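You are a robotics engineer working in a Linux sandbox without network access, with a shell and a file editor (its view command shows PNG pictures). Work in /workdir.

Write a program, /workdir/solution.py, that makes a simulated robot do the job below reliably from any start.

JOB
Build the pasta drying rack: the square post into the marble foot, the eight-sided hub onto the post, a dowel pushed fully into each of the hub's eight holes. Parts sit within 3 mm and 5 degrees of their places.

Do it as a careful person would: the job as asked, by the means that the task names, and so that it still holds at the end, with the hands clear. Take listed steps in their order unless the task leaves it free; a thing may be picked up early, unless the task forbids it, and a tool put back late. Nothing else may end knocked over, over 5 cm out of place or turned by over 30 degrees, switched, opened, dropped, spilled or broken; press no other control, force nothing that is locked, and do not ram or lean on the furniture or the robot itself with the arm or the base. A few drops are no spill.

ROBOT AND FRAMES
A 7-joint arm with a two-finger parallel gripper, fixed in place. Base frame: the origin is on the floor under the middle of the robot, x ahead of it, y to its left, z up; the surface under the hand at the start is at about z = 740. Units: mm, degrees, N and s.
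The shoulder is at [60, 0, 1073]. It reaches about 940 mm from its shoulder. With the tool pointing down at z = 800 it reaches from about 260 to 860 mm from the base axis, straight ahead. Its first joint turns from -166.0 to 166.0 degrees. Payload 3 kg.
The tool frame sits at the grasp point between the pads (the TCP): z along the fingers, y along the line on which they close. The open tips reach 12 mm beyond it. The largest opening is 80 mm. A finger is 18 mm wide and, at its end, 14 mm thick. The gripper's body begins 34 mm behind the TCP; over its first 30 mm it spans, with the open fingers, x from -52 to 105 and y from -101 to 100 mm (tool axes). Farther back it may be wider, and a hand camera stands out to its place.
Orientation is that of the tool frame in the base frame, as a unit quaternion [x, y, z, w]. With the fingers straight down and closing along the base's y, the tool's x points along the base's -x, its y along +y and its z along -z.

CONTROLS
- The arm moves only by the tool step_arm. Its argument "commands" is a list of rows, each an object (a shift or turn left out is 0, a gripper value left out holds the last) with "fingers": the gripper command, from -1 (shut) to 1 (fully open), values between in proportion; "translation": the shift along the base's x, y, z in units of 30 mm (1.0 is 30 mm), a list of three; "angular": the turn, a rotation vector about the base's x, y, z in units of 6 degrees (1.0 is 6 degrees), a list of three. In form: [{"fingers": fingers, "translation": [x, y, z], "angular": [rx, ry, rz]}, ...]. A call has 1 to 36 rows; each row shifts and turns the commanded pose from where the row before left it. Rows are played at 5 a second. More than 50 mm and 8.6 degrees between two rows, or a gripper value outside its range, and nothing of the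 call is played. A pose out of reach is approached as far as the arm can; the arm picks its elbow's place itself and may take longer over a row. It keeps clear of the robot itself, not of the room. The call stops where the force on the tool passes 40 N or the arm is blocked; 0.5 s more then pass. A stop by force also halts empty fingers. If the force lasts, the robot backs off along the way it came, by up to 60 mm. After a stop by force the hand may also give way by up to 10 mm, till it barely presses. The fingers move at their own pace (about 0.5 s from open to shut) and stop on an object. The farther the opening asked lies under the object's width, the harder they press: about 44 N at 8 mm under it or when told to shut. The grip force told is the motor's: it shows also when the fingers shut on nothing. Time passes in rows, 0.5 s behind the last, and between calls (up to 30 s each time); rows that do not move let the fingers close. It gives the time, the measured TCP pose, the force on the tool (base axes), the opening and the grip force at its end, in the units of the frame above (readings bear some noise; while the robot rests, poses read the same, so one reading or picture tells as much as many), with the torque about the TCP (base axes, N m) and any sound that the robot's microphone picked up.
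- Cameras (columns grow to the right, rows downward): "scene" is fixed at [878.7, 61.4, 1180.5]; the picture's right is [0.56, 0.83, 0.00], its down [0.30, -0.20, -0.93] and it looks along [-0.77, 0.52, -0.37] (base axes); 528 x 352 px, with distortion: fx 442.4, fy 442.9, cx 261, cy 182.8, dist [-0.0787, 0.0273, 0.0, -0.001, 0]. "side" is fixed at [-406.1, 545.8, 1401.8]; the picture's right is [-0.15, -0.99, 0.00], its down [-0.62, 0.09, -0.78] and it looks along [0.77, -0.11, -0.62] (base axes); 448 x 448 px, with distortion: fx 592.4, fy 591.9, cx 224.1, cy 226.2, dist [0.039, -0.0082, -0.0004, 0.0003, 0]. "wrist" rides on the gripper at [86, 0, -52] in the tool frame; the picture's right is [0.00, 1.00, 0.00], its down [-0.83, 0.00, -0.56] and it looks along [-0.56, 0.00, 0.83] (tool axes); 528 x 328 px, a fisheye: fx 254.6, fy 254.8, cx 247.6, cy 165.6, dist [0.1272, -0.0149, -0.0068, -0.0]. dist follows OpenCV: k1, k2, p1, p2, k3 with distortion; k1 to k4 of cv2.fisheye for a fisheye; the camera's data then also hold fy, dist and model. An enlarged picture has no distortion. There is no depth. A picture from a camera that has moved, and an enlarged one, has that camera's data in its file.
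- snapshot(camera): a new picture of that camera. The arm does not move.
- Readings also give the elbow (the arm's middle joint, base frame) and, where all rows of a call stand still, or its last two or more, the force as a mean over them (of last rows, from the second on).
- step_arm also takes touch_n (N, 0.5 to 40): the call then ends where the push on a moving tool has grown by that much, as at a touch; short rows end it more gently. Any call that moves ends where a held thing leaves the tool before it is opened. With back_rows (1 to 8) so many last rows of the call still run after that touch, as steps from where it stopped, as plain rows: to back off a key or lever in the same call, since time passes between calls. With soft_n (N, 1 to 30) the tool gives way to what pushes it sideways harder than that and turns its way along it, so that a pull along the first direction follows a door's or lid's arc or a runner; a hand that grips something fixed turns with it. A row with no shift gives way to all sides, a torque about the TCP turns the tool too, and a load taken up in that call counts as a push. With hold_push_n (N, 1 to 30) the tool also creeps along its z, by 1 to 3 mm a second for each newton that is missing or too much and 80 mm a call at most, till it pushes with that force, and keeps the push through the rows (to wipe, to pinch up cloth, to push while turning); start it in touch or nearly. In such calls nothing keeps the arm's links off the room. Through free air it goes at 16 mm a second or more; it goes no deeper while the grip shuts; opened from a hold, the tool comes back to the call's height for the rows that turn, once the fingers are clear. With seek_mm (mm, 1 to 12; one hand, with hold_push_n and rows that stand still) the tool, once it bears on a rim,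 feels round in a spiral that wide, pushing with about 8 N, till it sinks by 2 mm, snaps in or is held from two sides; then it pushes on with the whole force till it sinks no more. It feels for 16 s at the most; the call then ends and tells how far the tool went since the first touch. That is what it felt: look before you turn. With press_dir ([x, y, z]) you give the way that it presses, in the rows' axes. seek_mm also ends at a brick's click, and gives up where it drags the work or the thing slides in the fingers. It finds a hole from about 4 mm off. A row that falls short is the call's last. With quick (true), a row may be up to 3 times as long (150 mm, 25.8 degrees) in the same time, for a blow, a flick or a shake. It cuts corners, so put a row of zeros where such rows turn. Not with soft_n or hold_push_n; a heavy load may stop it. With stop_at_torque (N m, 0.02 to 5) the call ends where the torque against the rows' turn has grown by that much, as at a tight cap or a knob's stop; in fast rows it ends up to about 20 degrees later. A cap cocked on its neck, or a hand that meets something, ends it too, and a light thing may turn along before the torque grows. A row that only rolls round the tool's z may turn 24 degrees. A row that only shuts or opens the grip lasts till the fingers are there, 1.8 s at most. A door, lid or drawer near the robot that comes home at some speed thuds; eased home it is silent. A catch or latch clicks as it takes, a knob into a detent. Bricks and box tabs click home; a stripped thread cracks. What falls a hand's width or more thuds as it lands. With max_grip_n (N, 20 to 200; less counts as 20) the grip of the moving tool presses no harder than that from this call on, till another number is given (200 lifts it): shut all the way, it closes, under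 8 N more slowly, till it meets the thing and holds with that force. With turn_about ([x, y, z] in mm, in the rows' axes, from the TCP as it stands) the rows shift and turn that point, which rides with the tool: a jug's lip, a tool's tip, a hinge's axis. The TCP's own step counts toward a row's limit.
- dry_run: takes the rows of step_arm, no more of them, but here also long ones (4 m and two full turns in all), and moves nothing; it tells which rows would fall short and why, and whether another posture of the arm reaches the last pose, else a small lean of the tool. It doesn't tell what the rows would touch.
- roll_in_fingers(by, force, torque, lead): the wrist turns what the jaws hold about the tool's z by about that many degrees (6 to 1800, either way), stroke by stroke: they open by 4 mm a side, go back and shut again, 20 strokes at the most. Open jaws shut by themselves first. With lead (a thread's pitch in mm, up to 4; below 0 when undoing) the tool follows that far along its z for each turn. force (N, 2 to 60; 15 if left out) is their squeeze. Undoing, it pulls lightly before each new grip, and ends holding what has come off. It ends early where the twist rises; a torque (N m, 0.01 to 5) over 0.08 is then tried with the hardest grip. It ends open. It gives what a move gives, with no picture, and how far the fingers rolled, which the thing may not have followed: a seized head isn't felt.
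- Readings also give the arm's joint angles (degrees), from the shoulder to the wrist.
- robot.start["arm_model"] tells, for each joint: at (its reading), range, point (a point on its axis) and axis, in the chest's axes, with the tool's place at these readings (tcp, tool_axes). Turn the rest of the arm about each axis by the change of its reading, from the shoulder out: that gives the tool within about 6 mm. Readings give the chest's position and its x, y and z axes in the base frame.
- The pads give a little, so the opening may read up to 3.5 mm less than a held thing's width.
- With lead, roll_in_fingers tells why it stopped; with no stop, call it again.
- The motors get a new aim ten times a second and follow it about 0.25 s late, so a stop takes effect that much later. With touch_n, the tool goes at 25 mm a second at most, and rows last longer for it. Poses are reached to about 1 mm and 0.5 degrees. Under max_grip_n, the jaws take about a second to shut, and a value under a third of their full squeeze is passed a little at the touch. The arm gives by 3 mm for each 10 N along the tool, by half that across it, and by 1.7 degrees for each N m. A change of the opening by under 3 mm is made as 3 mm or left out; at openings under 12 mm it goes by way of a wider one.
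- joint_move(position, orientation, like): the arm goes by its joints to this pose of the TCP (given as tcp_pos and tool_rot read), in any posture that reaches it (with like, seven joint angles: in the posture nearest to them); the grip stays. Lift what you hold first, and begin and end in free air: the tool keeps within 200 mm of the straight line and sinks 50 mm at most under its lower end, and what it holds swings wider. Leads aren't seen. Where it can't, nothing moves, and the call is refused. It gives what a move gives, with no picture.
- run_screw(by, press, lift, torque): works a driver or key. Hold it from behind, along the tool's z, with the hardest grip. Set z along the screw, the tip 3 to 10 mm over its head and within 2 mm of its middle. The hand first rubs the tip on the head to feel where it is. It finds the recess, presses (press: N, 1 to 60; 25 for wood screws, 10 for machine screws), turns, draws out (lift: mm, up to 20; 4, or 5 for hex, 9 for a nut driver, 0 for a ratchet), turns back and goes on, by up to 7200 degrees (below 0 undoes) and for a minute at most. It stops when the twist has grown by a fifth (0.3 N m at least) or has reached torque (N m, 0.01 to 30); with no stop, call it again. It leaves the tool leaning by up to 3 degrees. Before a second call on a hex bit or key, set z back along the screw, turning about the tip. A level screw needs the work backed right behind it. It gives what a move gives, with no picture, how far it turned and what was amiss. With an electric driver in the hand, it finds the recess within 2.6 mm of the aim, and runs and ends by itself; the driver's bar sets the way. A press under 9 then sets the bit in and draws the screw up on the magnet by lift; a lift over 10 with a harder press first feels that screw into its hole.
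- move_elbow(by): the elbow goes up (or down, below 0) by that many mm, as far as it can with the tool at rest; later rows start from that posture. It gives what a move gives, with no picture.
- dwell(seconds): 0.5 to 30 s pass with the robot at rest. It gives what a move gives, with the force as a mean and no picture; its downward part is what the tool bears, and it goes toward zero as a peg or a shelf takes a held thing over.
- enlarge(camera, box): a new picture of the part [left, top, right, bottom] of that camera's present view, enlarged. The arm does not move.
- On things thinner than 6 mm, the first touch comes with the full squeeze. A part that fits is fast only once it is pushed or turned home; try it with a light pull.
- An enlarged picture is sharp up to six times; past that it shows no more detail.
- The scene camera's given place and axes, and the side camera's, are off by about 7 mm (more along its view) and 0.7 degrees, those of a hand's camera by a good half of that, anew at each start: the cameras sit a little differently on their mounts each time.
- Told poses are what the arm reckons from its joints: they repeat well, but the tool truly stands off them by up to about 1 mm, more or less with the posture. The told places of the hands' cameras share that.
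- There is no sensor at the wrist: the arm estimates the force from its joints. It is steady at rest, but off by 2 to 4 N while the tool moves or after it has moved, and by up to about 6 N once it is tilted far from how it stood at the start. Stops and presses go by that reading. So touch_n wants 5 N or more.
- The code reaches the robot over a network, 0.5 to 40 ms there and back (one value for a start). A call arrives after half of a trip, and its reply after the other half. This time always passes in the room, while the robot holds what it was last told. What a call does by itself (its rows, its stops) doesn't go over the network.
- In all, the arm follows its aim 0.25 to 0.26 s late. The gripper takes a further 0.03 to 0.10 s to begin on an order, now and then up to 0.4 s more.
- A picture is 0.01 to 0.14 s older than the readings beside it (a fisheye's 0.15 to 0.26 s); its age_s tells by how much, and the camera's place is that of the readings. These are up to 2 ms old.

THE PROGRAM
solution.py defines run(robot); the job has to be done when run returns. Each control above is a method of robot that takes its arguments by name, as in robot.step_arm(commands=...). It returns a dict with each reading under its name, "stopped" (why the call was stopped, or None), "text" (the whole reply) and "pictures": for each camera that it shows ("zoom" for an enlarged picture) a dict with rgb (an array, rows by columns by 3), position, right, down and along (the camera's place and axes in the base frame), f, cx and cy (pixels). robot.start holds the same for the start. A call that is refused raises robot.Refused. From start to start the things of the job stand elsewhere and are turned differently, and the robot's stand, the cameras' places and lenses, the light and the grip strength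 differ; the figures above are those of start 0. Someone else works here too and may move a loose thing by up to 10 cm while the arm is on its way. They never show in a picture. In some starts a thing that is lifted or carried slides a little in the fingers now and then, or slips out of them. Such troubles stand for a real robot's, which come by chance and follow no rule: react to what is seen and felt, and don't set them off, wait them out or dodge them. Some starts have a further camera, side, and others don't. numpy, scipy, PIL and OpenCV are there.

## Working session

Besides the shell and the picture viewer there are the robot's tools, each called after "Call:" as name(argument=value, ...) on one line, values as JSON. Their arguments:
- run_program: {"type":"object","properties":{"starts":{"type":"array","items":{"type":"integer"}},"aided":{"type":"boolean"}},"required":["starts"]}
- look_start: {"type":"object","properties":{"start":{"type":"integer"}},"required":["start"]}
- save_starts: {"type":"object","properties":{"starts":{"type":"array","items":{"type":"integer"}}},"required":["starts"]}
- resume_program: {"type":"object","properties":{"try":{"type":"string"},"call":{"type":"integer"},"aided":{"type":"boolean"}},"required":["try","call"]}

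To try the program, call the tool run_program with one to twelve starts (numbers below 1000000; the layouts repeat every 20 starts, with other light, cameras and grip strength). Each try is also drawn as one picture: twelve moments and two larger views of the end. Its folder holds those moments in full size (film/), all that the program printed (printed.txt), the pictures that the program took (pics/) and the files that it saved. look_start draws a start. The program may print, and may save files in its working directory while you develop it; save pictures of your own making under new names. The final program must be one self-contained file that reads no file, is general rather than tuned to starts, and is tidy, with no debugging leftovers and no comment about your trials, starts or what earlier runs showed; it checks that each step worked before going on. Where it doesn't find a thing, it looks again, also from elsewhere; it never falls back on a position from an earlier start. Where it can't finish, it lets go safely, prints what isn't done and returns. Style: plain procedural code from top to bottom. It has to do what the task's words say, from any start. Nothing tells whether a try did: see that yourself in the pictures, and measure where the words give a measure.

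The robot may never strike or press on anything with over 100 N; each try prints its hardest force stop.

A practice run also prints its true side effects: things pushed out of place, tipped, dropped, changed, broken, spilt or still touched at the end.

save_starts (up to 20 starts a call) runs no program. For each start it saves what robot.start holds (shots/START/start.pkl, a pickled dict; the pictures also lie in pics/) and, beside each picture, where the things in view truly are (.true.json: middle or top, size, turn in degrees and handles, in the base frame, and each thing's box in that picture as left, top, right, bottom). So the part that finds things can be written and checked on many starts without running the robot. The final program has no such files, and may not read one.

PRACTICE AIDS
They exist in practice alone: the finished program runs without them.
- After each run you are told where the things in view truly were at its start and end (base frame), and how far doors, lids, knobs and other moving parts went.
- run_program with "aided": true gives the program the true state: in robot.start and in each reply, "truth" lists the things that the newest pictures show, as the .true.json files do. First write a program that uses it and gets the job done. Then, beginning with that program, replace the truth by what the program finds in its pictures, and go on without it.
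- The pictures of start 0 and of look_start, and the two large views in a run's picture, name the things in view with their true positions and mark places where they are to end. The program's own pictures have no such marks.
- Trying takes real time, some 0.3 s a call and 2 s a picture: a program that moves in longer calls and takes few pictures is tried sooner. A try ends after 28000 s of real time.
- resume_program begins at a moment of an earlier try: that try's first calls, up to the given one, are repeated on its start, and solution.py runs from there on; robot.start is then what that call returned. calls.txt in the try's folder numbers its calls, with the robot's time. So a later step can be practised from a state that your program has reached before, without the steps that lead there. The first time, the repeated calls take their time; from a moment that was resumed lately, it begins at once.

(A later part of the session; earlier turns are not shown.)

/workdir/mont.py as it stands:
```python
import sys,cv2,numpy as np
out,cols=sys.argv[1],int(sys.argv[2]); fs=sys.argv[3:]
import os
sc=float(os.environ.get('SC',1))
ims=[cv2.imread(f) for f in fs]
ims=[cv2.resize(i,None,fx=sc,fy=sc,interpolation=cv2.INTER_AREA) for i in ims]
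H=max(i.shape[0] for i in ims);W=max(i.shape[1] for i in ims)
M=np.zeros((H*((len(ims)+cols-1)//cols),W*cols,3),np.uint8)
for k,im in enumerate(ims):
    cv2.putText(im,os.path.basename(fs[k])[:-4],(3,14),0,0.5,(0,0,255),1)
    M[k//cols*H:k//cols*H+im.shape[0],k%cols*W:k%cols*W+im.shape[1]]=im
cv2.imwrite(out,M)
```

```bash
cd /workdir; cat lg.sh; cat dbg.py; cat lib.py; cat src/40_find.py src/60_hub.py
```

```text
#!/bin/bash
# lg.sh run from to
grep -v "locate dowel\|WITNESS" runs/$1/log.txt | awk -v a=${2:-0} -v b=${3:-99999} '{n=substr($1,2)+0; if(n>=a&&n<=b)print}' | sed 's/stopped in row \([0-9]*\): the force on the tool changed by as much as was asked; the commanded pose now lies on the row.s line, as far along as the tool got/row \1 touch/; s/np.float64//g; s/; the commanded pose is now the measured one//; s/.<module>., .run., .run., //' | cut -c1-${W:-210}

# ======== DEBUG HARNESS (not part of the final program)
import pickle, os, time, traceback, functools
np.set_printoptions(precision=2,suppress=True,linewidth=200)
D=SimpleNamespace(n=0,pic=0,t=0,last=None,truth=[],arm=None,scene=None,log=None,draw=True,text='',witness=False,dir='')
def log(*a):
    if D.log is None: D.log=open('log.txt','w')
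    print('[%d %.0fs]'%(D.n,D.t),*a,file=D.log,flush=True)
def draw(view,items,name):
    im=view.rgb.astype(np.uint8)[...,::-1].copy()
    for model,T in items:
        for u in expected_edges(view,model,T)[1]: cv2.circle(im,tuple(np.round(u*8).astype(int)),8,(0,255,0),-1,cv2.LINE_AA,3)
    D.pic+=1;cv2.imwrite(D.dir+'d%03d_%s.jpg'%(D.pic,name),im);return 'd%03d'%D.pic
def show(T): return 'None' if T is None else '%s z%s x%.1f'%(T[:3,3].round(1),T[:3,2].round(3).tolist(),azimuth(T[:3,0]))
class Proxy:
    def __init__(s,r): s.r=r;s.start=r.start;s.start0=r.start;s.Refused=r.Refused
    def __getattr__(s,name):
        def call(**k):
            D.n+=1;rep=getattr(s.r,name)(**k);D.t=rep.get('t',D.t);D.text=rep.get('text','')
            if rep.get('truth'):
                D.truth=rep['truth']
            if rep.get('stopped'): log('   STOPPED',name,{a:b for a,b in k.items() if a!='commands'},rep['stopped'],'F',rep.get('wrist_force'),'tcp',rep.get('tcp_pos'))
            for l in D.text.split('\n'):
                if 'sound' in l.lower() or 'heard' in l.lower(): log('   ',l)
            if name=='joint_move': log('   jump',np.round(k['position']),'like',np.round(k['like']),'got',np.round(rep['joint angles']))
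            return rep
        return call
def true_near(p):
    if not D.truth: return ''
    t=min(D.truth,key=lambda t:np.linalg.norm(np.array(t['centre'])-p));return 'TRUE %s %s yaw %s tilt %s'%(t['name'][-5:],t['centre'],t['yaw'],t['tilt'])
def save_state(name):
    a={k:v for k,v in vars(D.arm).items() if k!='robot'}
    if a['load']: a['load']=SimpleNamespace(**{**vars(a['load']),'part':a['load'].part.name})
    pickle.dump((a,D.scene),open('state_%04d_%s.pkl'%(D.n,name),'wb'))
def wrap_fn(name,after=None,before=None):
    f=globals()[name]
    @functools.wraps(f)
    def g(*a,**k):
        if before: before(*a,**k)
        r=f(*a,**k)
        if after: after(r,*a,**k)
        return r
    globals()[name]=g
def drawn(tag):
    views,model,T,q=D.last
    return 'q %.2f '%q+(' '.join(draw(v,[(model,T)],tag) for v in views) if D.draw else '')
def install():
    def a_fit(r,views,model,*a,**k): D.last=(views,model,r[0],r[1])
    wrap_fn('fit',a_fit)
    wrap_fn('locate',lambda r,view,part,guess,slack:view is not None and log('  locate',part.name,show(r),'' if r is None else 'moved %s'%(r-guess)[:3,3].round(1),drawn(part.name[:4]),true_near(D.last[2][:3,3])))
    wrap_fn('close_in',lambda r,arm,scene,part,plan:log('  close_in',show(r),'moved',(r-plan.bar)[:3,3].round(1),drawn('close'),true_near(r[:3,3])),
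            lambda arm,scene,part,plan:log('  plan grip',show(plan.grip),'held',show(plan.held),'q',plan.joints.round(),'merit %.0f'%plan.merit))
    def b_load(arm,T,q):
        h=inverse(arm.tcp)@T;o=arm.load.held;L={'post':120,'dowel':-80,'hub':0}[arm.load.part.name]
        log('  in hand',arm.load.part.name,'tip',place(h,Z*L).round(2),'change',(place(h,Z*L)-place(o,Z*L)).round(2),'turn',difference(o,h)[1].round(2),'op',arm.opening,drawn('held'))
    wrap_fn('update_load',None,b_load)
    wrap_fn('grasp',lambda r,arm,part,grip,held:log('  grasped',part.name,'miss',*difference(grip,arm.tcp),'op',arm.opening,'F',arm.force,'q',arm.joints.round()))
    wrap_fn('solve_mount',lambda r,*a:log('  mount',r[0][:3,3],rotvec(r[0][:3,:3]),'foot',show(r[1]),'misfit %.2f'%r[2],true_near(r[1][:3,3])))
    wrap_fn('seat',lambda r,arm,*a:log('  seat left %.1f'%r,'F',arm.force))
    wrap_fn('press_down',lambda r,arm,*a,**k:log('  pressed',a,k,arm.tcp[:3,3],arm.force))
    wrap_fn('look_at_post_top',lambda r,arm,scene,*a:log('  post top',ends(scene.post,240)[0],show(scene.post),drawn('top'),true_near(scene.post[:3,3])))
    wrap_fn('pick_hub',lambda r,arm,scene:log('  collar',[round(agreement(D.last[0],collar_edges,arm.tcp@arm.load.held@upright((0,0,0),y),.5,10),2) for y in(0,45)],draw(D.last[0][0],[(collar_edges,arm.tcp@arm.load.held)],'collar')))
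    def a_move(r,arm,T,*a,**k):
        if getattr(D,'push',None) is not None:
            out,hub,hole=D.push;D.trace.append('%.0f:%.1f'%(depth_in(hub,hole,arm.tcp@arm.load.held),arm.force@out-D.f0))
    wrap_fn('glide',a_move)
    def b_push(arm,scene,hole,limit):
        H=in_hole(scene.hub,hole,0);D.push=(H[:3,2],scene.hub,hole);D.trace=[];D.f0=arm.force@H[:3,2];D.tip=place(inverse(H)@arm.tcp@arm.load.held,-Z*80)+Z*80
    def a_push(r,arm,scene,hole,limit):
        D.push=None;log('  PUSH hole',hole,'dir %.0f'%wrap(azimuth(in_hole(scene.hub,hole)[:3,2])-azimuth(-toward_robot(arm,scene.hub))),'from',D.tip.round(1),'f0 %.1f'%D.f0,' '.join(D.trace),'->',r,'q',arm.joints.round())
    wrap_fn('push_in',a_push,b_push)
    def a_spoke(r,views,hub,hole):
        D.last=(views,spoke_edges,r[0],r[1]);log('   spoke',hole,'depth %.1f droop %.1f end %d'%(depth_in(hub,hole,r[0]),-np.degrees(r[0][2,2]),r[2]),drawn('spoke'),true_near(r[0][:3,3]))
    wrap_fn('fit_spoke',a_spoke)
    wrap_fn('inspect_rack',lambda r,arm,scene:log('  holes',{h:float(round(depth_in(np.eye(4),h,T),1)) for h,T in scene.filled.items()}))
    def a_flb(r,view,part,*a): D.last=([view],part.edges,r[0],r[1]*(1 if r[2] else -1))
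    wrap_fn('fit_lying_bar',a_flb)
    def a_fb(r,views,part,*a,**k): D.last=(views,part.edges,r[0],r[1]*(1 if r[2] else -1))
    wrap_fn('fit_bar',a_fb)
    for name in('survey','pick_post','stand_post','pick_hub','mount_hub','pick_dowel','insert_dowel','inspect_rack','push_home','let_go'):
        def b(arm,scene,*a,name=name):
            D.arm,D.scene=arm,scene;log('==',name,*a,'cpu %.0f'%time.process_time());save_state(name)
        wrap_fn(name,None,b)
    def init(self,*a): Exception.__init__(self,*a);log('!! TROUBLE',*a,[f.name for f in traceback.extract_stack()[-9:-1] if f.name!='g'],drawn('trouble') if D.last else '')
    Trouble.__init__=init
def restore(robot,path):
    a,scene=pickle.load(open(path,'rb'));arm=SimpleNamespace(robot=robot,**a)
    if arm.load: arm.load.part={p.name:p for p in(POST,HUB,DOWEL)}[arm.load.part]
    return arm,scene
real_run=run
def run(robot):
    install();robot=Proxy(robot)
    path=open('/workdir/resume.txt').read().strip() if os.path.exists('/workdir/resume.txt') else ''
    if path:
        arm,scene=restore(robot,'/workdir/runs/'+path);D.n=int(path.split('state_')[1][:4])
        if 'EXPERIMENT' in globals(): return EXPERIMENT(arm,scene)
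        g=globals();skip=['survey' not in path];real_survey=g['survey'];real_ns=SimpleNamespace
        g['connect']=lambda robot:arm
        def first_survey(a,s):
            if D.__dict__.setdefault('fresh',True): D.fresh=False;vars(s).update(vars(scene))
            if skip[0]: skip[0]=False
            else: real_survey(a,s)
        g['survey']=first_survey
    real_run(robot)
import glob
exec(''.join(open(f).read() for f in sorted(glob.glob('/workdir/src/[1-8]*.py')))+open('/workdir/dbg.py').read())
D.dir='tmp/o/'

# ---------------------------------------------------------------- finding and measuring

def fit_bar(views, part, T, shift_sd, turn_sd, slides, pivot=(0, 0, 0)):
    """Fits a post or dowel. Gives its pose, the share of its edges seen, and whether an end was made out.

    Only by an end that was made out is it slid along its length, and only within the range of slides.
    """
    fixed = np.broadcast_to(shift_sd, 3) * [1, 1, 0.005]
    T, _ = fit(views, part.edges, T, fixed, turn_sd, (3.0, 3.0, 2.0, 1.0), pivot)
    slid = slide_to_ends(views, part, T, np.arange(slides[0], slides[1] + 0.1, 1.0))
    slid, quality = fit(views, part.edges, slid, shift_sd, turn_sd, (1.5, 1.0, 0.7, 0.5), pivot)
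    if max(agreement([view], end_edges(part.edges), slid, 0.6, 10) for view in views) > 0.45:
        return slid, quality, True
    return *fit(views, part.edges, T, fixed, turn_sd, (0.7, 0.5), pivot), False


def fit_lying_bar(view, part, guess, slack):
    """Like fit_bar, for a bar that lies within slack (mm) of the guess. Only smooth wood counts."""
    guesses = [turned(guess, Z * angle, guess[:3, 3]) for angle in np.arange(-4, 4.1, 0.8)]
    T = best_shift(view, part.edges, guesses, np.arange(-slack, slack + 0.1)[:, None] * level(guess[:3, 1]), 1.0)
    T, quality, end_seen = fit_bar([view], part, T, part.shift_sd, part.turn_sd, (-24, 24))
    return T, quality * (roughness(view, part, T) < 0.2), end_seen


def locate(view, part, guess, slack):
    """The part's pose, within slack (mm) of the guess, or None if the picture doesn't show it there."""
    if view is None:
        return None
    if part is POST or part is DOWEL:
        T, quality, end_seen = fit_lying_bar(view, part, guess, slack)
        quality *= end_seen
    else:
        guesses = [turned(guess, Z * angle, guess[:3, 3]) for angle in (0, -2, 2)]
        T = best_shift(view, part.edges, guesses, level_grid(slack, 1.5), 1.5)
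        T, quality = fit([view], part.edges, T, part.shift_sd, part.turn_sd)
    return T if quality > part.least else None


def view_of(arm, part, T, border):
    return close_view(arm, beads_at(part, T)[:, :3], part.beads[:, 3].min() + border)


def measure(arm, part, guess, behind=()):
    """Measures a part that should be in view at the guessed pose, maybe partly behind other things."""
    T = locate(screened(view_of(arm, part, guess, 20), beads_of(behind)), part, guess, 12)
    if T is None:
        raise Trouble(f"the {part.name} isn't where it was")
    return T


def along_ray(first, second, part, T, spot, pitches):
    """Settles what a first view of a bar leaves open, its distance and its pitch, by a second view."""
    ray = unit(spot - first.camera[:3, 3])
    guesses = [turned(T, unit(np.cross(ray, T[:3, 2])) * pitch, spot) for pitch in pitches]
    return best_shift(second, part.edges, guesses, np.arange(-21, 21.1, 1.5)[:, None] * ray, 1.0)


def lookouts(arm, scene, spot, floor):
    """Takes the hand to one high place after another, first over the spot, and yields where it looks."""
    side = azimuth(spot - arm.points[0])
    reach = np.clip(np.linalg.norm((spot - arm.points[0])[:2]), 480, 740)
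    height = max(scene.table + FREE_HEIGHT + 100 - floor, 440)
    for swing, nearer in ((0, 0), (-18, 0), (18, 0), (0, 170), (-40, 60), (40, 60), (-70, 100), (70, 100)):
        middle = np.r_[arm.points[0, :2], floor] + heading(side + swing) * (reach - nearer)
        choices = [looking_at(arm, middle, hanging(side + swing + camera_side, tilt), height, 10)
                   for camera_side, tilt in ((0, -25), (-30, -25), (0, -35), (0, -45), (-90, -25), (180, -15))]
        if visit(arm, scene, choices):
            yield middle


def search(arm, scene, part, spot, floor, count=1, last_seen=()):
    """Looks for so many parts of a kind on a level floor, near the spot first. Gives the poses of those found."""
    found = []
    for middle in lookouts(arm, scene, spot, floor):
        view = wide_view(arm)
        if part is POST:
            guesses = find_bars(view, middle, 450, floor + POST_HALF, POST_LENGTH, POST.width, 5)
        elif part is DOWEL:
            guesses = find_bars(view, middle, 450, floor + DOWEL_ON_REST, DOWEL_LENGTH, DOWEL.width, 16)
        else:
            guesses = find_blocks(view, part, middle, 450, floor)
        for guess in guesses + [T for T in last_seen if T is not None]:
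            if all(apart(guess, other) > 12 for other in found):
                T = locate(view_of(arm, part, guess, 30), part, guess, 9)
                if T is not None and all(apart(T, other) > 9 for other in found):
                    ray, lower = T[:3, 3] - view.camera[:3, 3], floor + DOWEL_ON_REST - T[2, 3]
                    found.append(shifted(T, ray * lower / ray[2]) if part is DOWEL and abs(lower) < 7 else T)
            if len(found) == count:
                return found
    return found


def find(arm, scene, part, spot, last_seen=None):
    found = search(arm, scene, part, spot, scene.table, 1, [last_seen])
    if not found:
        raise Trouble(f"the {part.name} is nowhere to be seen")
    return found[0]


def solve_mount(views, foot):
    """The mount's error and the foot's pose that best explain all views, and the worst view's misfit (mm)."""
    error = inverse(views[0].told) @ views[0].camera
    x = np.r_[error[:3, 3], rotvec(error[:3, :3]), foot[:3, 3], azimuth(foot[:3, 0]), np.zeros(3 * len(views))]
    matches = [match_edges(view, foot_edges, view.foot, 0.5) for view in views]
    local = [place(inverse(m.view.foot), m.points[m.found]) for m in matches]

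    def misses(x):
        parts = [x[:3] / [4, 4, 8], x[3:6] / 0.6, [(x[8] - TABLE) / 3], x[10:] / 0.15]
        for k, (m, points) in enumerate(zip(matches, local)):
            m.view.camera = m.view.told @ pose(x[:3], turn(x[3:6]))
            pixels = project(m.view, place(upright(x[6:9] + x[10 + 3 * k:13 + 3 * k], x[9]), points))
            parts.append(np.arcsinh(((pixels - m.pixels[m.found]) * m.normals[m.found]).sum(1)))
        return np.concatenate(parts)

    x = least_squares(misses, x, max_nfev=40).x
    return pose(x[:3], turn(x[3:6])), upright(x[6:9], x[9]), np.linalg.norm(x[10:].reshape(-1, 3), axis=1).max()


def calibrate(arm, scene):
    """Learns how the hand camera sits on its mount, by looking at the foot from several sides."""
    inward = azimuth(toward_robot(arm, scene.foot))
    views = []
    for side, tilt, roll, distance, raised in ((180, -20, 0, 300, 12), (180, -20, 0, 170, 0), (120, -5, 0, 175, -8),
                                               (60, -15, -15, 170, 10), (0, 22, 0, 200, 0), (-50, 0, 15, 170, 10),
                                               (0, 0, 0, 180, 0), (0, 0, 0, 330, 0)):
        T = looking_at(arm, place(scene.foot, Z * 50), hanging(inward + side, tilt, roll), distance, raised)
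        if visit(arm, scene, [T]):
            view = view_of(arm, FOOT, scene.foot, 15)
            view.foot = locate(view, FOOT, scene.foot, 15)
            if view.foot is not None:
                views.append(view)
                scene.foot = view.foot
    if len(views) < 5:
        raise Trouble("the foot can't be seen from enough sides")
    mount_error, foot, misfit = solve_mount(views, scene.foot)
    if misfit > 2.0:
        raise Trouble("the views of the foot don't agree")
    arm.mount_error, arm.calibrated, scene.foot, scene.table = mount_error, True, foot, foot[2, 3]


# ---------------------------------------------------------------- the hub

KNOB_GRIP = Z * 69.0


def look_at_held_hub(arm):
    """Measures how the hub hangs between the pads. Gives the picture."""
    view = load_views(arm, [HUB.beads[:, :3]], 16)[0]
    T = arm.tcp @ arm.load.held
    swings = [turned(T, arm.tcp[:3, 1] * angle, arm.tcp[:3, 3]) for angle in (0, -3, 3, -6, 6, -9, 9)]
    T = best_shift(view, hub_edges, swings, level_grid(6, 1.5) @ arm.tcp[:3, [0, 2, 1]].T, 1.0)
    update_load(arm, *fit([view], hub_edges, T, 3, 3, (2.0, 1.2, 0.7, 0.5, 0.3), KNOB_GRIP))
    return view


def pick_hub(arm, scene):
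    """Takes the hub by its knob, with the camera low enough to see which way the square collar is turned."""
    inward = azimuth(toward_robot(arm, scene.hub))
    set_fingers(arm, HUB.opening)
    for tilt, side in product((18, 8), (0, 30, -30, 60, -60, 90, -90, 135, -135, 180)):
        grip = pose(place(scene.hub, KNOB_GRIP), hanging(inward + side, tilt))
        merit = best_posture(arm, scene, [backed(grip, 80), grip], HUB.opening, but=scene.hub)[1]
        if merit > 18 and visit(arm, scene, [backed(grip, 80)]):
            break
    else:
        raise Trouble("the hub stands where the hand can't grip it")
    hub = scene.hub = measure(arm, HUB, scene.hub)
    grip = pose(place(hub, KNOB_GRIP), grip[:3, :3])
    grasp(arm, HUB, grip, inverse(grip) @ hub)
    scene.hub = None
    move(arm, shifted(arm.aim, Z * 70), 10)
    view = look_at_held_hub(arm)
    arm.load.held = max((arm.load.held @ upright((0, 0, 0), yaw) for yaw in (0, 45)),
                        key=lambda held: agreement([view], collar_edges, arm.tcp @ held, 0.5, 10))


def look_at_post_top(arm, scene, above, joints):
    """Measures the standing post past the held hub, from either side."""
    top, views = ends(scene.post, POST_LENGTH)[0], []
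    for side in (75, -75):
        T = shifted(above, level(above[:3, 1]) * side)
        gap, there = rehearse(arm, scene, straight(above, T), joints, arm.opening, arm.load)
        if gap > 5:
            travel(arm, scene, T, there)
            views.append(close_view(arm, np.array([top, top - Z * 60]), 28))
    if not views or any(view is None for view in views):
        raise Trouble("there is no room to look at the post")
    T = best_shift(views[0], post_edges, [scene.post], level_grid(9, 1.5), 1.0)
    T = along_ray(views[0], views[-1], POST, T, top, (0,)) if len(views) > 1 else T
    T, quality = fit(views, post_edges, T, 3, (1, 1, 0.5), pivot=-Z * POST_LENGTH / 2)
    if quality < 0.6:
        raise Trouble("the post isn't where it was")
    scene.post = T


def mount_hub(arm, scene):
    """Sets the held hub onto the post and presses both home."""
    def hand_at(quarter, gap):
        return shifted(on_post(scene.post, quarter), Z * (HUB_SOCKET + gap)) @ inverse(arm.load.held)

    plans = [best_posture(arm, scene, [hand_at(k, 40), hand_at(k, -HUB_SOCKET)], HUB.opening) for k in range(4)]
    quarter = max(range(4), key=lambda k: plans[k][1] - 8 * hand_at(k, 0)[:3, 2] @ toward_robot(arm, scene.post))
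    if plans[quarter][0] is None:
        raise Trouble("the hub can't be taken to the post in this grip")
    look_at_post_top(arm, scene, hand_at(quarter, 30), plans[quarter][0])
    move(arm, hand_at(quarter, 30), 15)
    look_at_held_hub(arm)
    if seat(arm, on_post(scene.post, quarter), HUB_SOCKET) > 8:
        move(arm, shifted(arm.aim, Z * 45), 5)
        arm.load.held = arm.load.held @ upright((0, 0, 0), 45)
        raise Trouble("the hub didn't go onto the post")
    scene.hub, scene.hub_on = arm.tcp @ arm.load.held, True
    set_fingers(arm, HUB.opening)
    move(arm, backed(arm.aim, 80), 10)
    scene.hub = measure(arm, HUB, scene.hub)
    if abs(scene.hub[2, 3] - scene.table - HUB_ON_POST) > 2.5:
        press_hub(arm, scene)


def press_hub(arm, scene):
    """Takes the hub by its knob again, from just above it, and presses harder."""
    grip = pose(place(scene.hub, KNOB_GRIP), arm.aim[:3, :3])
    grasp(arm, HUB, grip, inverse(grip) @ scene.hub)
    free = arm.force[2]
    press_down(arm, 30, 4)
    ease_off(arm, free)
    set_fingers(arm, HUB.opening)
    move(arm, backed(arm.aim, 80), 10)
    scene.hub = measure(arm, HUB, scene.hub)
    if scene.hub[2, 3] - scene.table - HUB_ON_POST > 3.5:
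        print("The hub or the post stays a little high.")
```

```bash
cd /workdir; ls runs/019_start13 | head -80; ./lg.sh 019_start13 1 140
```

```text
calls.txt
d001_foot.jpg
d002_foot.jpg
d003_foot.jpg
d004_foot.jpg
d005_foot.jpg
d006_foot.jpg
d007_foot.jpg
d008_foot.jpg
d009_post.jpg
d010_hub.jpg
d011_dowe.jpg
d012_dowe.jpg
d013_dowe.jpg
d014_dowe.jpg
d015_dowe.jpg
d016_dowe.jpg
d017_dowe.jpg
d018_dowe.jpg
d019_dowe.jpg
d020_dowe.jpg
d021_dowe.jpg
d022_dowe.jpg
d023_dowe.jpg
d024_close.jpg
d025_close.jpg
d026_held.jpg
d027_held.jpg
d028_foot.jpg
d029_held.jpg
d030_held.jpg
d031_trouble.jpg
d032_trouble.jpg
d033_foot.jpg
d034_foot.jpg
d035_foot.jpg
d036_foot.jpg
d037_foot.jpg
d038_hub.jpg
d039_foot.jpg
d040_held.jpg
d041_held.jpg
d042_held.jpg
d043_held.jpg
d044_trouble.jpg
d045_trouble.jpg
d046_foot.jpg
d047_foot.jpg
d048_foot.jpg
d049_foot.jpg
d050_foot.jpg
d051_hub.jpg
d052_foot.jpg
d053_held.jpg
d054_held.jpg
d055_trouble.jpg
d056_trouble.jpg
d057_foot.jpg
d058_post.jpg
d059_hub.jpg
d060_dowe.jpg
d061_dowe.jpg
d062_dowe.jpg
d063_dowe.jpg
d064_dowe.jpg
d065_dowe.jpg
d066_dowe.jpg
d067_dowe.jpg
d068_dowe.jpg
d069_dowe.jpg
d070_dowe.jpg
d071_dowe.jpg
d072_dowe.jpg
d073_close.jpg
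d074_close.jpg
d075_held.jpg
d076_held.jpg
d077_foot.jpg
d078_held.jpg
d079_held.jpg
[2 7s]    jump [ 397.  335. 1157.] like [  45.  -28.   -0.  142.   -0.   41. -180.] got [  45.  -28.   -0.  142.   -0.   41. -180.]
[5 8s]   locate foot [389.3 645.3 746.7] z[0.003, -0.009, 1.0] x50.0 moved [ 0.6 -4.3  5.2] q 0.90 d001 TRUE  foot [388.0, 641.0, 767.0] yaw 50.0 tilt 0
[6 10s]    jump [ 296.  463. 1140.] like [  63.  -17.   -0.  133.   -0.   44. -180.] got [  63.  -17.    0.  133.   -0.   44. -180.]
[9 14s]   locate foot [388.4 642.7 749.7] z[0.003, -0.009, 1.0] x49.9 moved [-0.9 -2.6  3. ] q 0.99 d002 TRUE  foot [388.0, 641.0, 767.0] yaw 50.0 tilt 0
[11 16s]   locate foot [389.3 642.  748.6] z[0.002, -0.01, 1.0] x49.9 moved [ 0.9 -0.7 -1.1] q 0.92 d003 TRUE  foot [388.0, 641.0, 767.0] yaw 50.0 tilt 0
[13 19s]   locate foot [389.7 641.6 747. ] z[0.001, -0.009, 1.0] x50.0 moved [ 0.4 -0.4 -1.6] q 0.91 d004 TRUE  foot [388.0, 641.0, 767.0] yaw 50.0 tilt 0
[16 27s]    jump [ 298.  462. 1140.] like [ 63. -18.   0. 135.   0.  41.  -0.] got [ 62. -18.   1. 135.   1.  41.  -1.]
[19 32s]   locate foot [386.6 638.9 745.5] z[-0.002, -0.007, 1.0] x49.7 moved [-3.1 -2.7 -1.5] q 0.90 d005 TRUE  foot [388.0, 641.0, 767.0] yaw 50.0 tilt 0
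[21 35s]   locate foot [385.7 643.9 745.8] z[-0.003, -0.005, 1.0] x50.0 moved [-0.9  5.   0.3] q 0.87 d006 TRUE  foot [388.0, 641.0, 767.0] yaw 50.0 tilt 0
[23 37s]   locate foot [386.7 640.1 747.4] z[-0.002, -0.002, 1.0] x49.7 moved [ 1.  -3.8  1.6] q 0.91 d007 TRUE  foot [388.0, 641.0, 767.0] yaw 50.0 tilt 0
[25 39s]   locate foot [387.7 639.9 747.2] z[-0.002, -0.001, 1.0] x49.8 moved [ 1.  -0.2 -0.2] q 0.92 d008 TRUE  foot [388.0, 641.0, 767.0] yaw 50.0 tilt 0
[25 39s]   mount [-1.98 -1.76  7.15] [-0.06  0.4  -0.22] foot [388.4 641.8 741. ] z[0.0, 0.0, 1.0] x50.3 misfit 0.51 TRUE  foot [388.0, 641.0, 767.0] yaw 50.0 tilt 0
[28 48s]    jump [ 296.  463. 1158.] like [  63.  -20.   -0.  135.   -0.   40. -180.] got [  63.  -20.   -0.  135.   -0.   40. -180.]
[31 50s]   locate post [515.6 712.8 753.4] z[-0.724, 0.69, -0.002] x147.0 moved [-0.8 -1.1  0.4] q 0.98 d009 TRUE  post [515.0, 712.0, 752.0] yaw -41.0 tilt 90
[33 50s]   locate hub [225.3 544.8 740.2] z[-0.003, -0.003, 1.0] x31.2 moved [ 0.9 -1.1  1.5] q 0.97 d010 TRUE d hub [225.0, 543.0, 779.0] yaw -14.0 tilt 0
[47 50s] == pick_post cpu 5
[47 50s]   plan grip [526.2 698.4 767.9] z[0.017, 0.267, -0.964] x-41.5 held [-14.8   0.   17.6] z[-0.985, 0.0, 0.174] x180.0 q [ 53.  47.   4.  87.   9.  33. -89.] merit 2
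[50 60s]    jump [ 333.  486. 1141.] like [ 59.  -8.  -0. 121.   9.  53. -83.] got [ 56.  -8.   3. 121.   9.  53. -83.]
[55 71s]   close_in [515.4 712.1 754.1] z[-0.722, 0.692, -0.001] x-139.0 moved [-0.2 -0.7  0.6] q 0.94 d024 d025 TRUE  post [515.0, 712.0, 752.0] yaw -41.0 tilt 90
[60 78s]   grasped post miss [ 0.21 -0.25  3.11] [ 0.09  0.   -0.07] op 23.5 F [-1.26 -0.35  1.26] q [ 55.  78.  -1.  41.  12.  48. -89.]
[63 81s]   in hand post tip [-132.58   -0.71   42.34] change [ 0.13 -0.71  0.73] turn [-0.07 -0.07  0.05] op 23.3 q -0.97 d026 d027
[65 86s] == stand_post cpu 6
[67 93s]    jump [ 373.  415. 1141.] like [ 30.   6.  -0. 118.  70. 101.  52.] got [ 30.   6.  -0. 118.  70. 101.  52.]
[70 97s]   locate foot [389.5 643.  739.4] z[-0.001, -0.002, 1.0] x50.3 moved [ 1.1  1.2 -1.6] q 0.93 d028 TRUE  foot [388.0, 641.0, 767.0] yaw 50.0 tilt 0
[74 101s]   in hand post tip [-134.     -1.33   33.57] change [-1.42 -0.61 -8.77] turn [ 0.14 -2.32  0.45] op 23.3 q -0.65 d029 d030
[80 110s]    STOPPED step_arm {'touch_n': 14} row 5 touch F [-2.0, 1.8, -2.6] tcp [401.8, 633.3, 933.6]
[83 114s]    STOPPED step_arm {'touch_n': 14} row 5 touch F [-2.0, 2.4, -3.8] tcp [399.9, 634.2, 933.4]
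[86 118s]    STOPPED step_arm {'touch_n': 14} row 5 touch F [-1.8, 3.7, -4.2] tcp [403.0, 634.1, 933.7]
[89 122s]    STOPPED step_arm {'touch_n': 14} row 5 touch F [0.0, 3.9, -2.9] tcp [400.4, 630.7, 933.5]
[92 126s]    STOPPED step_arm {'touch_n': 14} row 5 touch F [-1.5, 2.3, -4.5] tcp [403.5, 632.1, 933.6]
[95 130s]    STOPPED step_arm {'touch_n': 14} row 5 touch F [-0.4, 2.4, -3.1] tcp [400.7, 636.2, 933.5]
[98 134s]    STOPPED step_arm {'touch_n': 14} row 5 touch F [-0.2, 2.8, -2.7] tcp [398.9, 631.9, 933.4]
[101 138s]    STOPPED step_arm {'touch_n': 14} row 5 touch F [-3.8, 1.9, -4.4] tcp [404.6, 633.3, 933.5]
[104 142s]    STOPPED step_arm {'touch_n': 14} row 5 touch F [-2.8, 4.6, -3.4] tcp [401.8, 630.1, 933.3]
[107 146s]    STOPPED step_arm {'touch_n': 14} row 4 touch F [-3.2, 3.0, -2.2] tcp [399.1, 634.3, 933.6]
[110 150s]    STOPPED step_arm {'touch_n': 14} row 5 touch F [-4.6, 2.3, -1.8] tcp [403.5, 636.5, 933.5]
[113 155s]    STOPPED step_arm {'touch_n': 14} row 5 touch F [-0.4, 3.9, -2.1] tcp [400.4, 629.3, 933.4]
[116 159s]    STOPPED step_arm {'touch_n': 14} row 5 touch F [-1.2, 2.5, -3.8] tcp [404.0, 630.3, 933.4]
[117 160s]   seat left 52.3 F [-1.62  2.46 -4.83]
[118 164s] !! TROUBLE the post didn't go into the foot ['_run_module_as_main', '_run_code', 'build', 'stand_post'] q -0.65 d031 d032
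[118 164s] == survey cpu 7
[122 171s]    jump [ 292.  430. 1158.] like [ 45.  -9.   6. 130.  38.  67. -64.] got [ 43. -12.   6. 123.  36.  76. -59.]
[123 175s]    jump [ 297.  463. 1158.] like [  63.  -20.   -0.  135.   -0.   40. -180.] got [  63.  -20.    0.  135.   -1.   40. -179.]
[126 178s]   locate foot None  q 0.27 d033 TRUE dowel [489.0, 442.0, 758.0] yaw 39.0 tilt 90
[127 178s]   locate foot None  q 0.29 d034 TRUE dowel [568.0, 507.0, 758.0] yaw 39.0 tilt 90
[128 178s]   locate foot None  q 0.23 d035 TRUE d hub [225.0, 543.0, 779.0] yaw -14.0 tilt 0
[129 178s]   locate foot None  q 0.00 d036 TRUE  foot [388.0, 641.0, 767.0] yaw 50.0 tilt 0
[132 181s]   locate foot [387.9 642.4 739.6] z[0.002, -0.001, 1.0] x50.3 moved [ 0.9 -2.   1.8] q 0.89 d037 TRUE  foot [388.0, 641.0, 767.0] yaw 50.0 tilt 0
[135 184s]   locate hub [225.1 544.9 739.9] z[-0.004, -0.004, 1.0] x31.1 moved [ 0.6 -1.2  0.5] q 0.96 d038 TRUE d hub [225.0, 543.0, 779.0] yaw -14.0 tilt 0
[135 184s] == stand_post cpu 9
[138 190s]    jump [ 305.  424. 1141.] like [ 49.  -8.  -0. 128.  37.  69. -65.] got [ 52. -10.  -4. 123.  35.  76. -60.]
[139 193s]    jump [ 337.  440. 1141.] like [ 34.   4.  -0. 122.  74.  98.  51.] got [ 38.   4.  -4. 122.  74.  99.  51.]
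```

```bash
cd /workdir; ./lg.sh 019_start13 135 520 | grep -v "STOPPED\|jump\|locate foot None" | head -120; SC=0.6 python3 mont.py tmp/m.jpg 2 runs/019_start13/d026_held.jpg runs/019_start13/d027_held.jpg runs/019_start13/d029_held.jpg runs/019_start13/d030_held.jpg; ls -la tmp/m.*
```

```text
[135 184s]   locate hub [225.1 544.9 739.9] z[-0.004, -0.004, 1.0] x31.1 moved [ 0.6 -1.2  0.5] q 0.96 d038 TRUE d hub [225.0, 543.0, 779.0] yaw -14.0 tilt 0
[135 184s] == stand_post cpu 9
[142 197s]   locate foot [389.4 642.3 740.3] z[0.0, -0.002, 1.0] x50.4 moved [ 1.5 -0.   0.8] q 0.92 d039 TRUE  foot [388.0, 641.0, 767.0] yaw 50.0 tilt 0
[146 201s]   in hand post tip [-134.75   -2.14   26.74] change [-0.75 -0.81 -6.83] turn [ 0.05 -2.65  0.31] op 23.1 q -0.72 d040 d041
[148 201s]   in hand post tip [-134.86   -2.52   25.38] change [-0.1  -0.39 -1.36] turn [ 0.03 -0.59  0.17] op 23.1 q -0.74 d042 d043
[191 264s]   seat left 52.5 F [-2.28  2.03 -5.52]
[192 267s] !! TROUBLE the post didn't go into the foot ['_run_module_as_main', '_run_code', 'build', 'stand_post'] q -0.74 d044 d045
[192 267s] == survey cpu 9
[206 284s]   locate foot [388.  642.8 739.5] z[0.001, -0.0, 1.0] x50.3 moved [ 0.7 -1.6  1.7] q 0.89 d050 TRUE  foot [388.0, 641.0, 767.0] yaw 50.0 tilt 0
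[209 287s]   locate hub [225.1 544.7 739.6] z[-0.004, -0.004, 1.0] x31.2 moved [-0.  -1.2 -0.3] q 0.97 d051 TRUE d hub [225.0, 543.0, 779.0] yaw -14.0 tilt 0
[209 287s] == stand_post cpu 11
[216 300s]   locate foot [389.8 643.4 739.5] z[0.003, -0.003, 1.0] x50.4 moved [ 1.8  0.5 -0. ] q 0.89 d052 TRUE  foot [388.0, 641.0, 767.0] yaw 50.0 tilt 0
[220 304s]   in hand post tip [-134.91   -2.23   24.66] change [-0.05  0.29 -0.72] turn [ 0.01 -0.67 -0.1 ] op 23.1 q -0.71 d053 d054
[263 364s]   seat left 53.6 F [-1.83  2.92 -4.76]
[264 368s] !! TROUBLE the post didn't go into the foot ['_run_module_as_main', '_run_code', 'build', 'stand_post'] q -0.71 d055 d056
[264 368s] == let_go cpu 11
[274 396s] == survey cpu 12
[279 403s]   locate foot [388.2 641.7 742.4] z[-0.0, -0.0, 1.0] x50.3 moved [-0.4 -0.7  4.4] q 1.00 d057 TRUE  foot [388.0, 641.0, 767.0] yaw 50.0 tilt 0
[281 403s]   locate post [554.3 664.8 752.7] z[-0.722, 0.692, 0.0] x14.8 moved [-2.  -0.9 -0.3] q 0.99 d058 TRUE  post [554.0, 664.0, 752.0] yaw -128.0 tilt 90
[283 403s]   locate hub [225.2 544.6 740.2] z[-0.003, -0.003, 1.0] x31.2 moved [ 1.  -1.   1.4] q 0.98 d059 TRUE d hub [225.0, 543.0, 779.0] yaw -14.0 tilt 0
[297 403s] == pick_post cpu 14
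[297 403s]   plan grip [530.5 683.3 767.4] z[0.144, 0.15, -0.978] x136.2 held [-30.   0.  15.] z[-1.0, 0.0, 0.0] x180.0 q [ 58.  46.  -2.  89.  -2.  33. 102.] merit 9
[305 427s]   close_in [554.2 664.6 753.2] z[-0.722, 0.692, 0.002] x-119.2 moved [-0.1 -0.3  0.5] q 0.93 d073 d074 TRUE  post [554.0, 664.0, 752.0] yaw -128.0 tilt 90
[310 435s]   grasped post miss [0.61 1.05 2.48] [ 0.15  0.07 -0.35] op 23.5 F [-0.17 -0.3   1.71] q [ 56.  75.  -1.  45.  -1.  47. 101.]
[313 437s]   in hand post tip [-150.33    0.67   17.69] change [-0.    0.67  0.73] turn [0.1  0.1  0.01] op 23.3 q -0.93 d075 d076
[315 443s] == stand_post cpu 15
[320 450s]   locate foot [389.8 641.9 741. ] z[-0.002, -0.001, 1.0] x50.2 moved [ 1.6  0.2 -1.4] q 0.96 d077 TRUE  foot [388.0, 641.0, 767.0] yaw 50.0 tilt 0
[324 455s]   in hand post tip [-150.33    1.47   17.37] change [ 0.    0.79 -0.32] turn [ 0.06 -0.09 -0.14] op 23.3 q -0.98 d078 d079
[367 520s]   seat left 53.4 F [-3.16  3.57 -5.08]
[368 524s] !! TROUBLE the post didn't go into the foot ['_run_module_as_main', '_run_code', 'build', 'stand_post'] q -0.98 d080 d081
[368 524s] == survey cpu 16
[380 541s]   locate foot [387.4 642.7 739.5] z[0.002, -0.0, 1.0] x50.3 moved [ 0.8 -1.9  1.8] q 0.88 d084 TRUE  foot [388.0, 641.0, 767.0] yaw 50.0 tilt 0
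[383 544s]   locate hub [225.3 544.7 739.9] z[-0.003, -0.004, 1.0] x31.2 moved [ 0.4 -1.2  0.5] q 0.97 d085 TRUE d hub [225.0, 543.0, 779.0] yaw -14.0 tilt 0
[383 544s] == stand_post cpu 17
[390 557s]   locate foot [389.5 643.4 739.3] z[0.003, -0.004, 1.0] x50.4 moved [ 2.1  0.7 -0.2] q 0.90 d086 TRUE  foot [388.0, 641.0, 767.0] yaw 50.0 tilt 0
[394 561s]   in hand post tip [-150.33    0.77   17.4 ] change [-0.   -0.7   0.04] turn [-0.03 -0.1   0.18] op 23.3 q -0.99 d087 d088
[437 621s]   seat left 52.6 F [-1.18  3.32 -4.89]
[438 625s] !! TROUBLE the post didn't go into the foot ['_run_module_as_main', '_run_code', 'build', 'stand_post'] q -0.99 d089 d090
[438 625s] == survey cpu 18
[452 642s]   locate foot [387.7 642.8 739.3] z[0.002, -0.0, 1.0] x50.3 moved [ 0.7 -1.9  2.1] q 0.84 d095 TRUE  foot [388.0, 641.0, 767.0] yaw 50.0 tilt 0
[455 645s]   locate hub [224.8 544.7 739.3] z[-0.003, -0.004, 1.0] x31.2 moved [ 0.5 -1.1  1. ] q 0.97 d096 TRUE d hub [225.0, 543.0, 779.0] yaw -14.0 tilt 0
[455 645s] == stand_post cpu 19
[462 658s]   locate foot [389.5 643.4 739.2] z[0.003, -0.003, 1.0] x50.4 moved [ 1.8  0.6 -0.2] q 0.91 d097 TRUE  foot [388.0, 641.0, 767.0] yaw 50.0 tilt 0
[466 662s]   in hand post tip [-150.32    1.09   16.37] change [ 0.01  0.32 -1.03] turn [ 0.02 -0.37 -0.08] op 23.1 q -0.99 d098 d099
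[509 724s]   seat left 52.3 F [-2.37  3.56 -4.94]
[510 728s] !! TROUBLE the post didn't go into the foot ['_run_module_as_main', '_run_code', 'build', 'stand_post'] q -0.99 d100 d101
[510 728s] == let_go cpu 20
[520 752s] == survey cpu 20
-rw-r--r-- 1 agent agent   92931 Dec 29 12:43 tmp/m.jpg
-rw-r--r-- 1 agent agent 1108790 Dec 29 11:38 tmp/m.png
```

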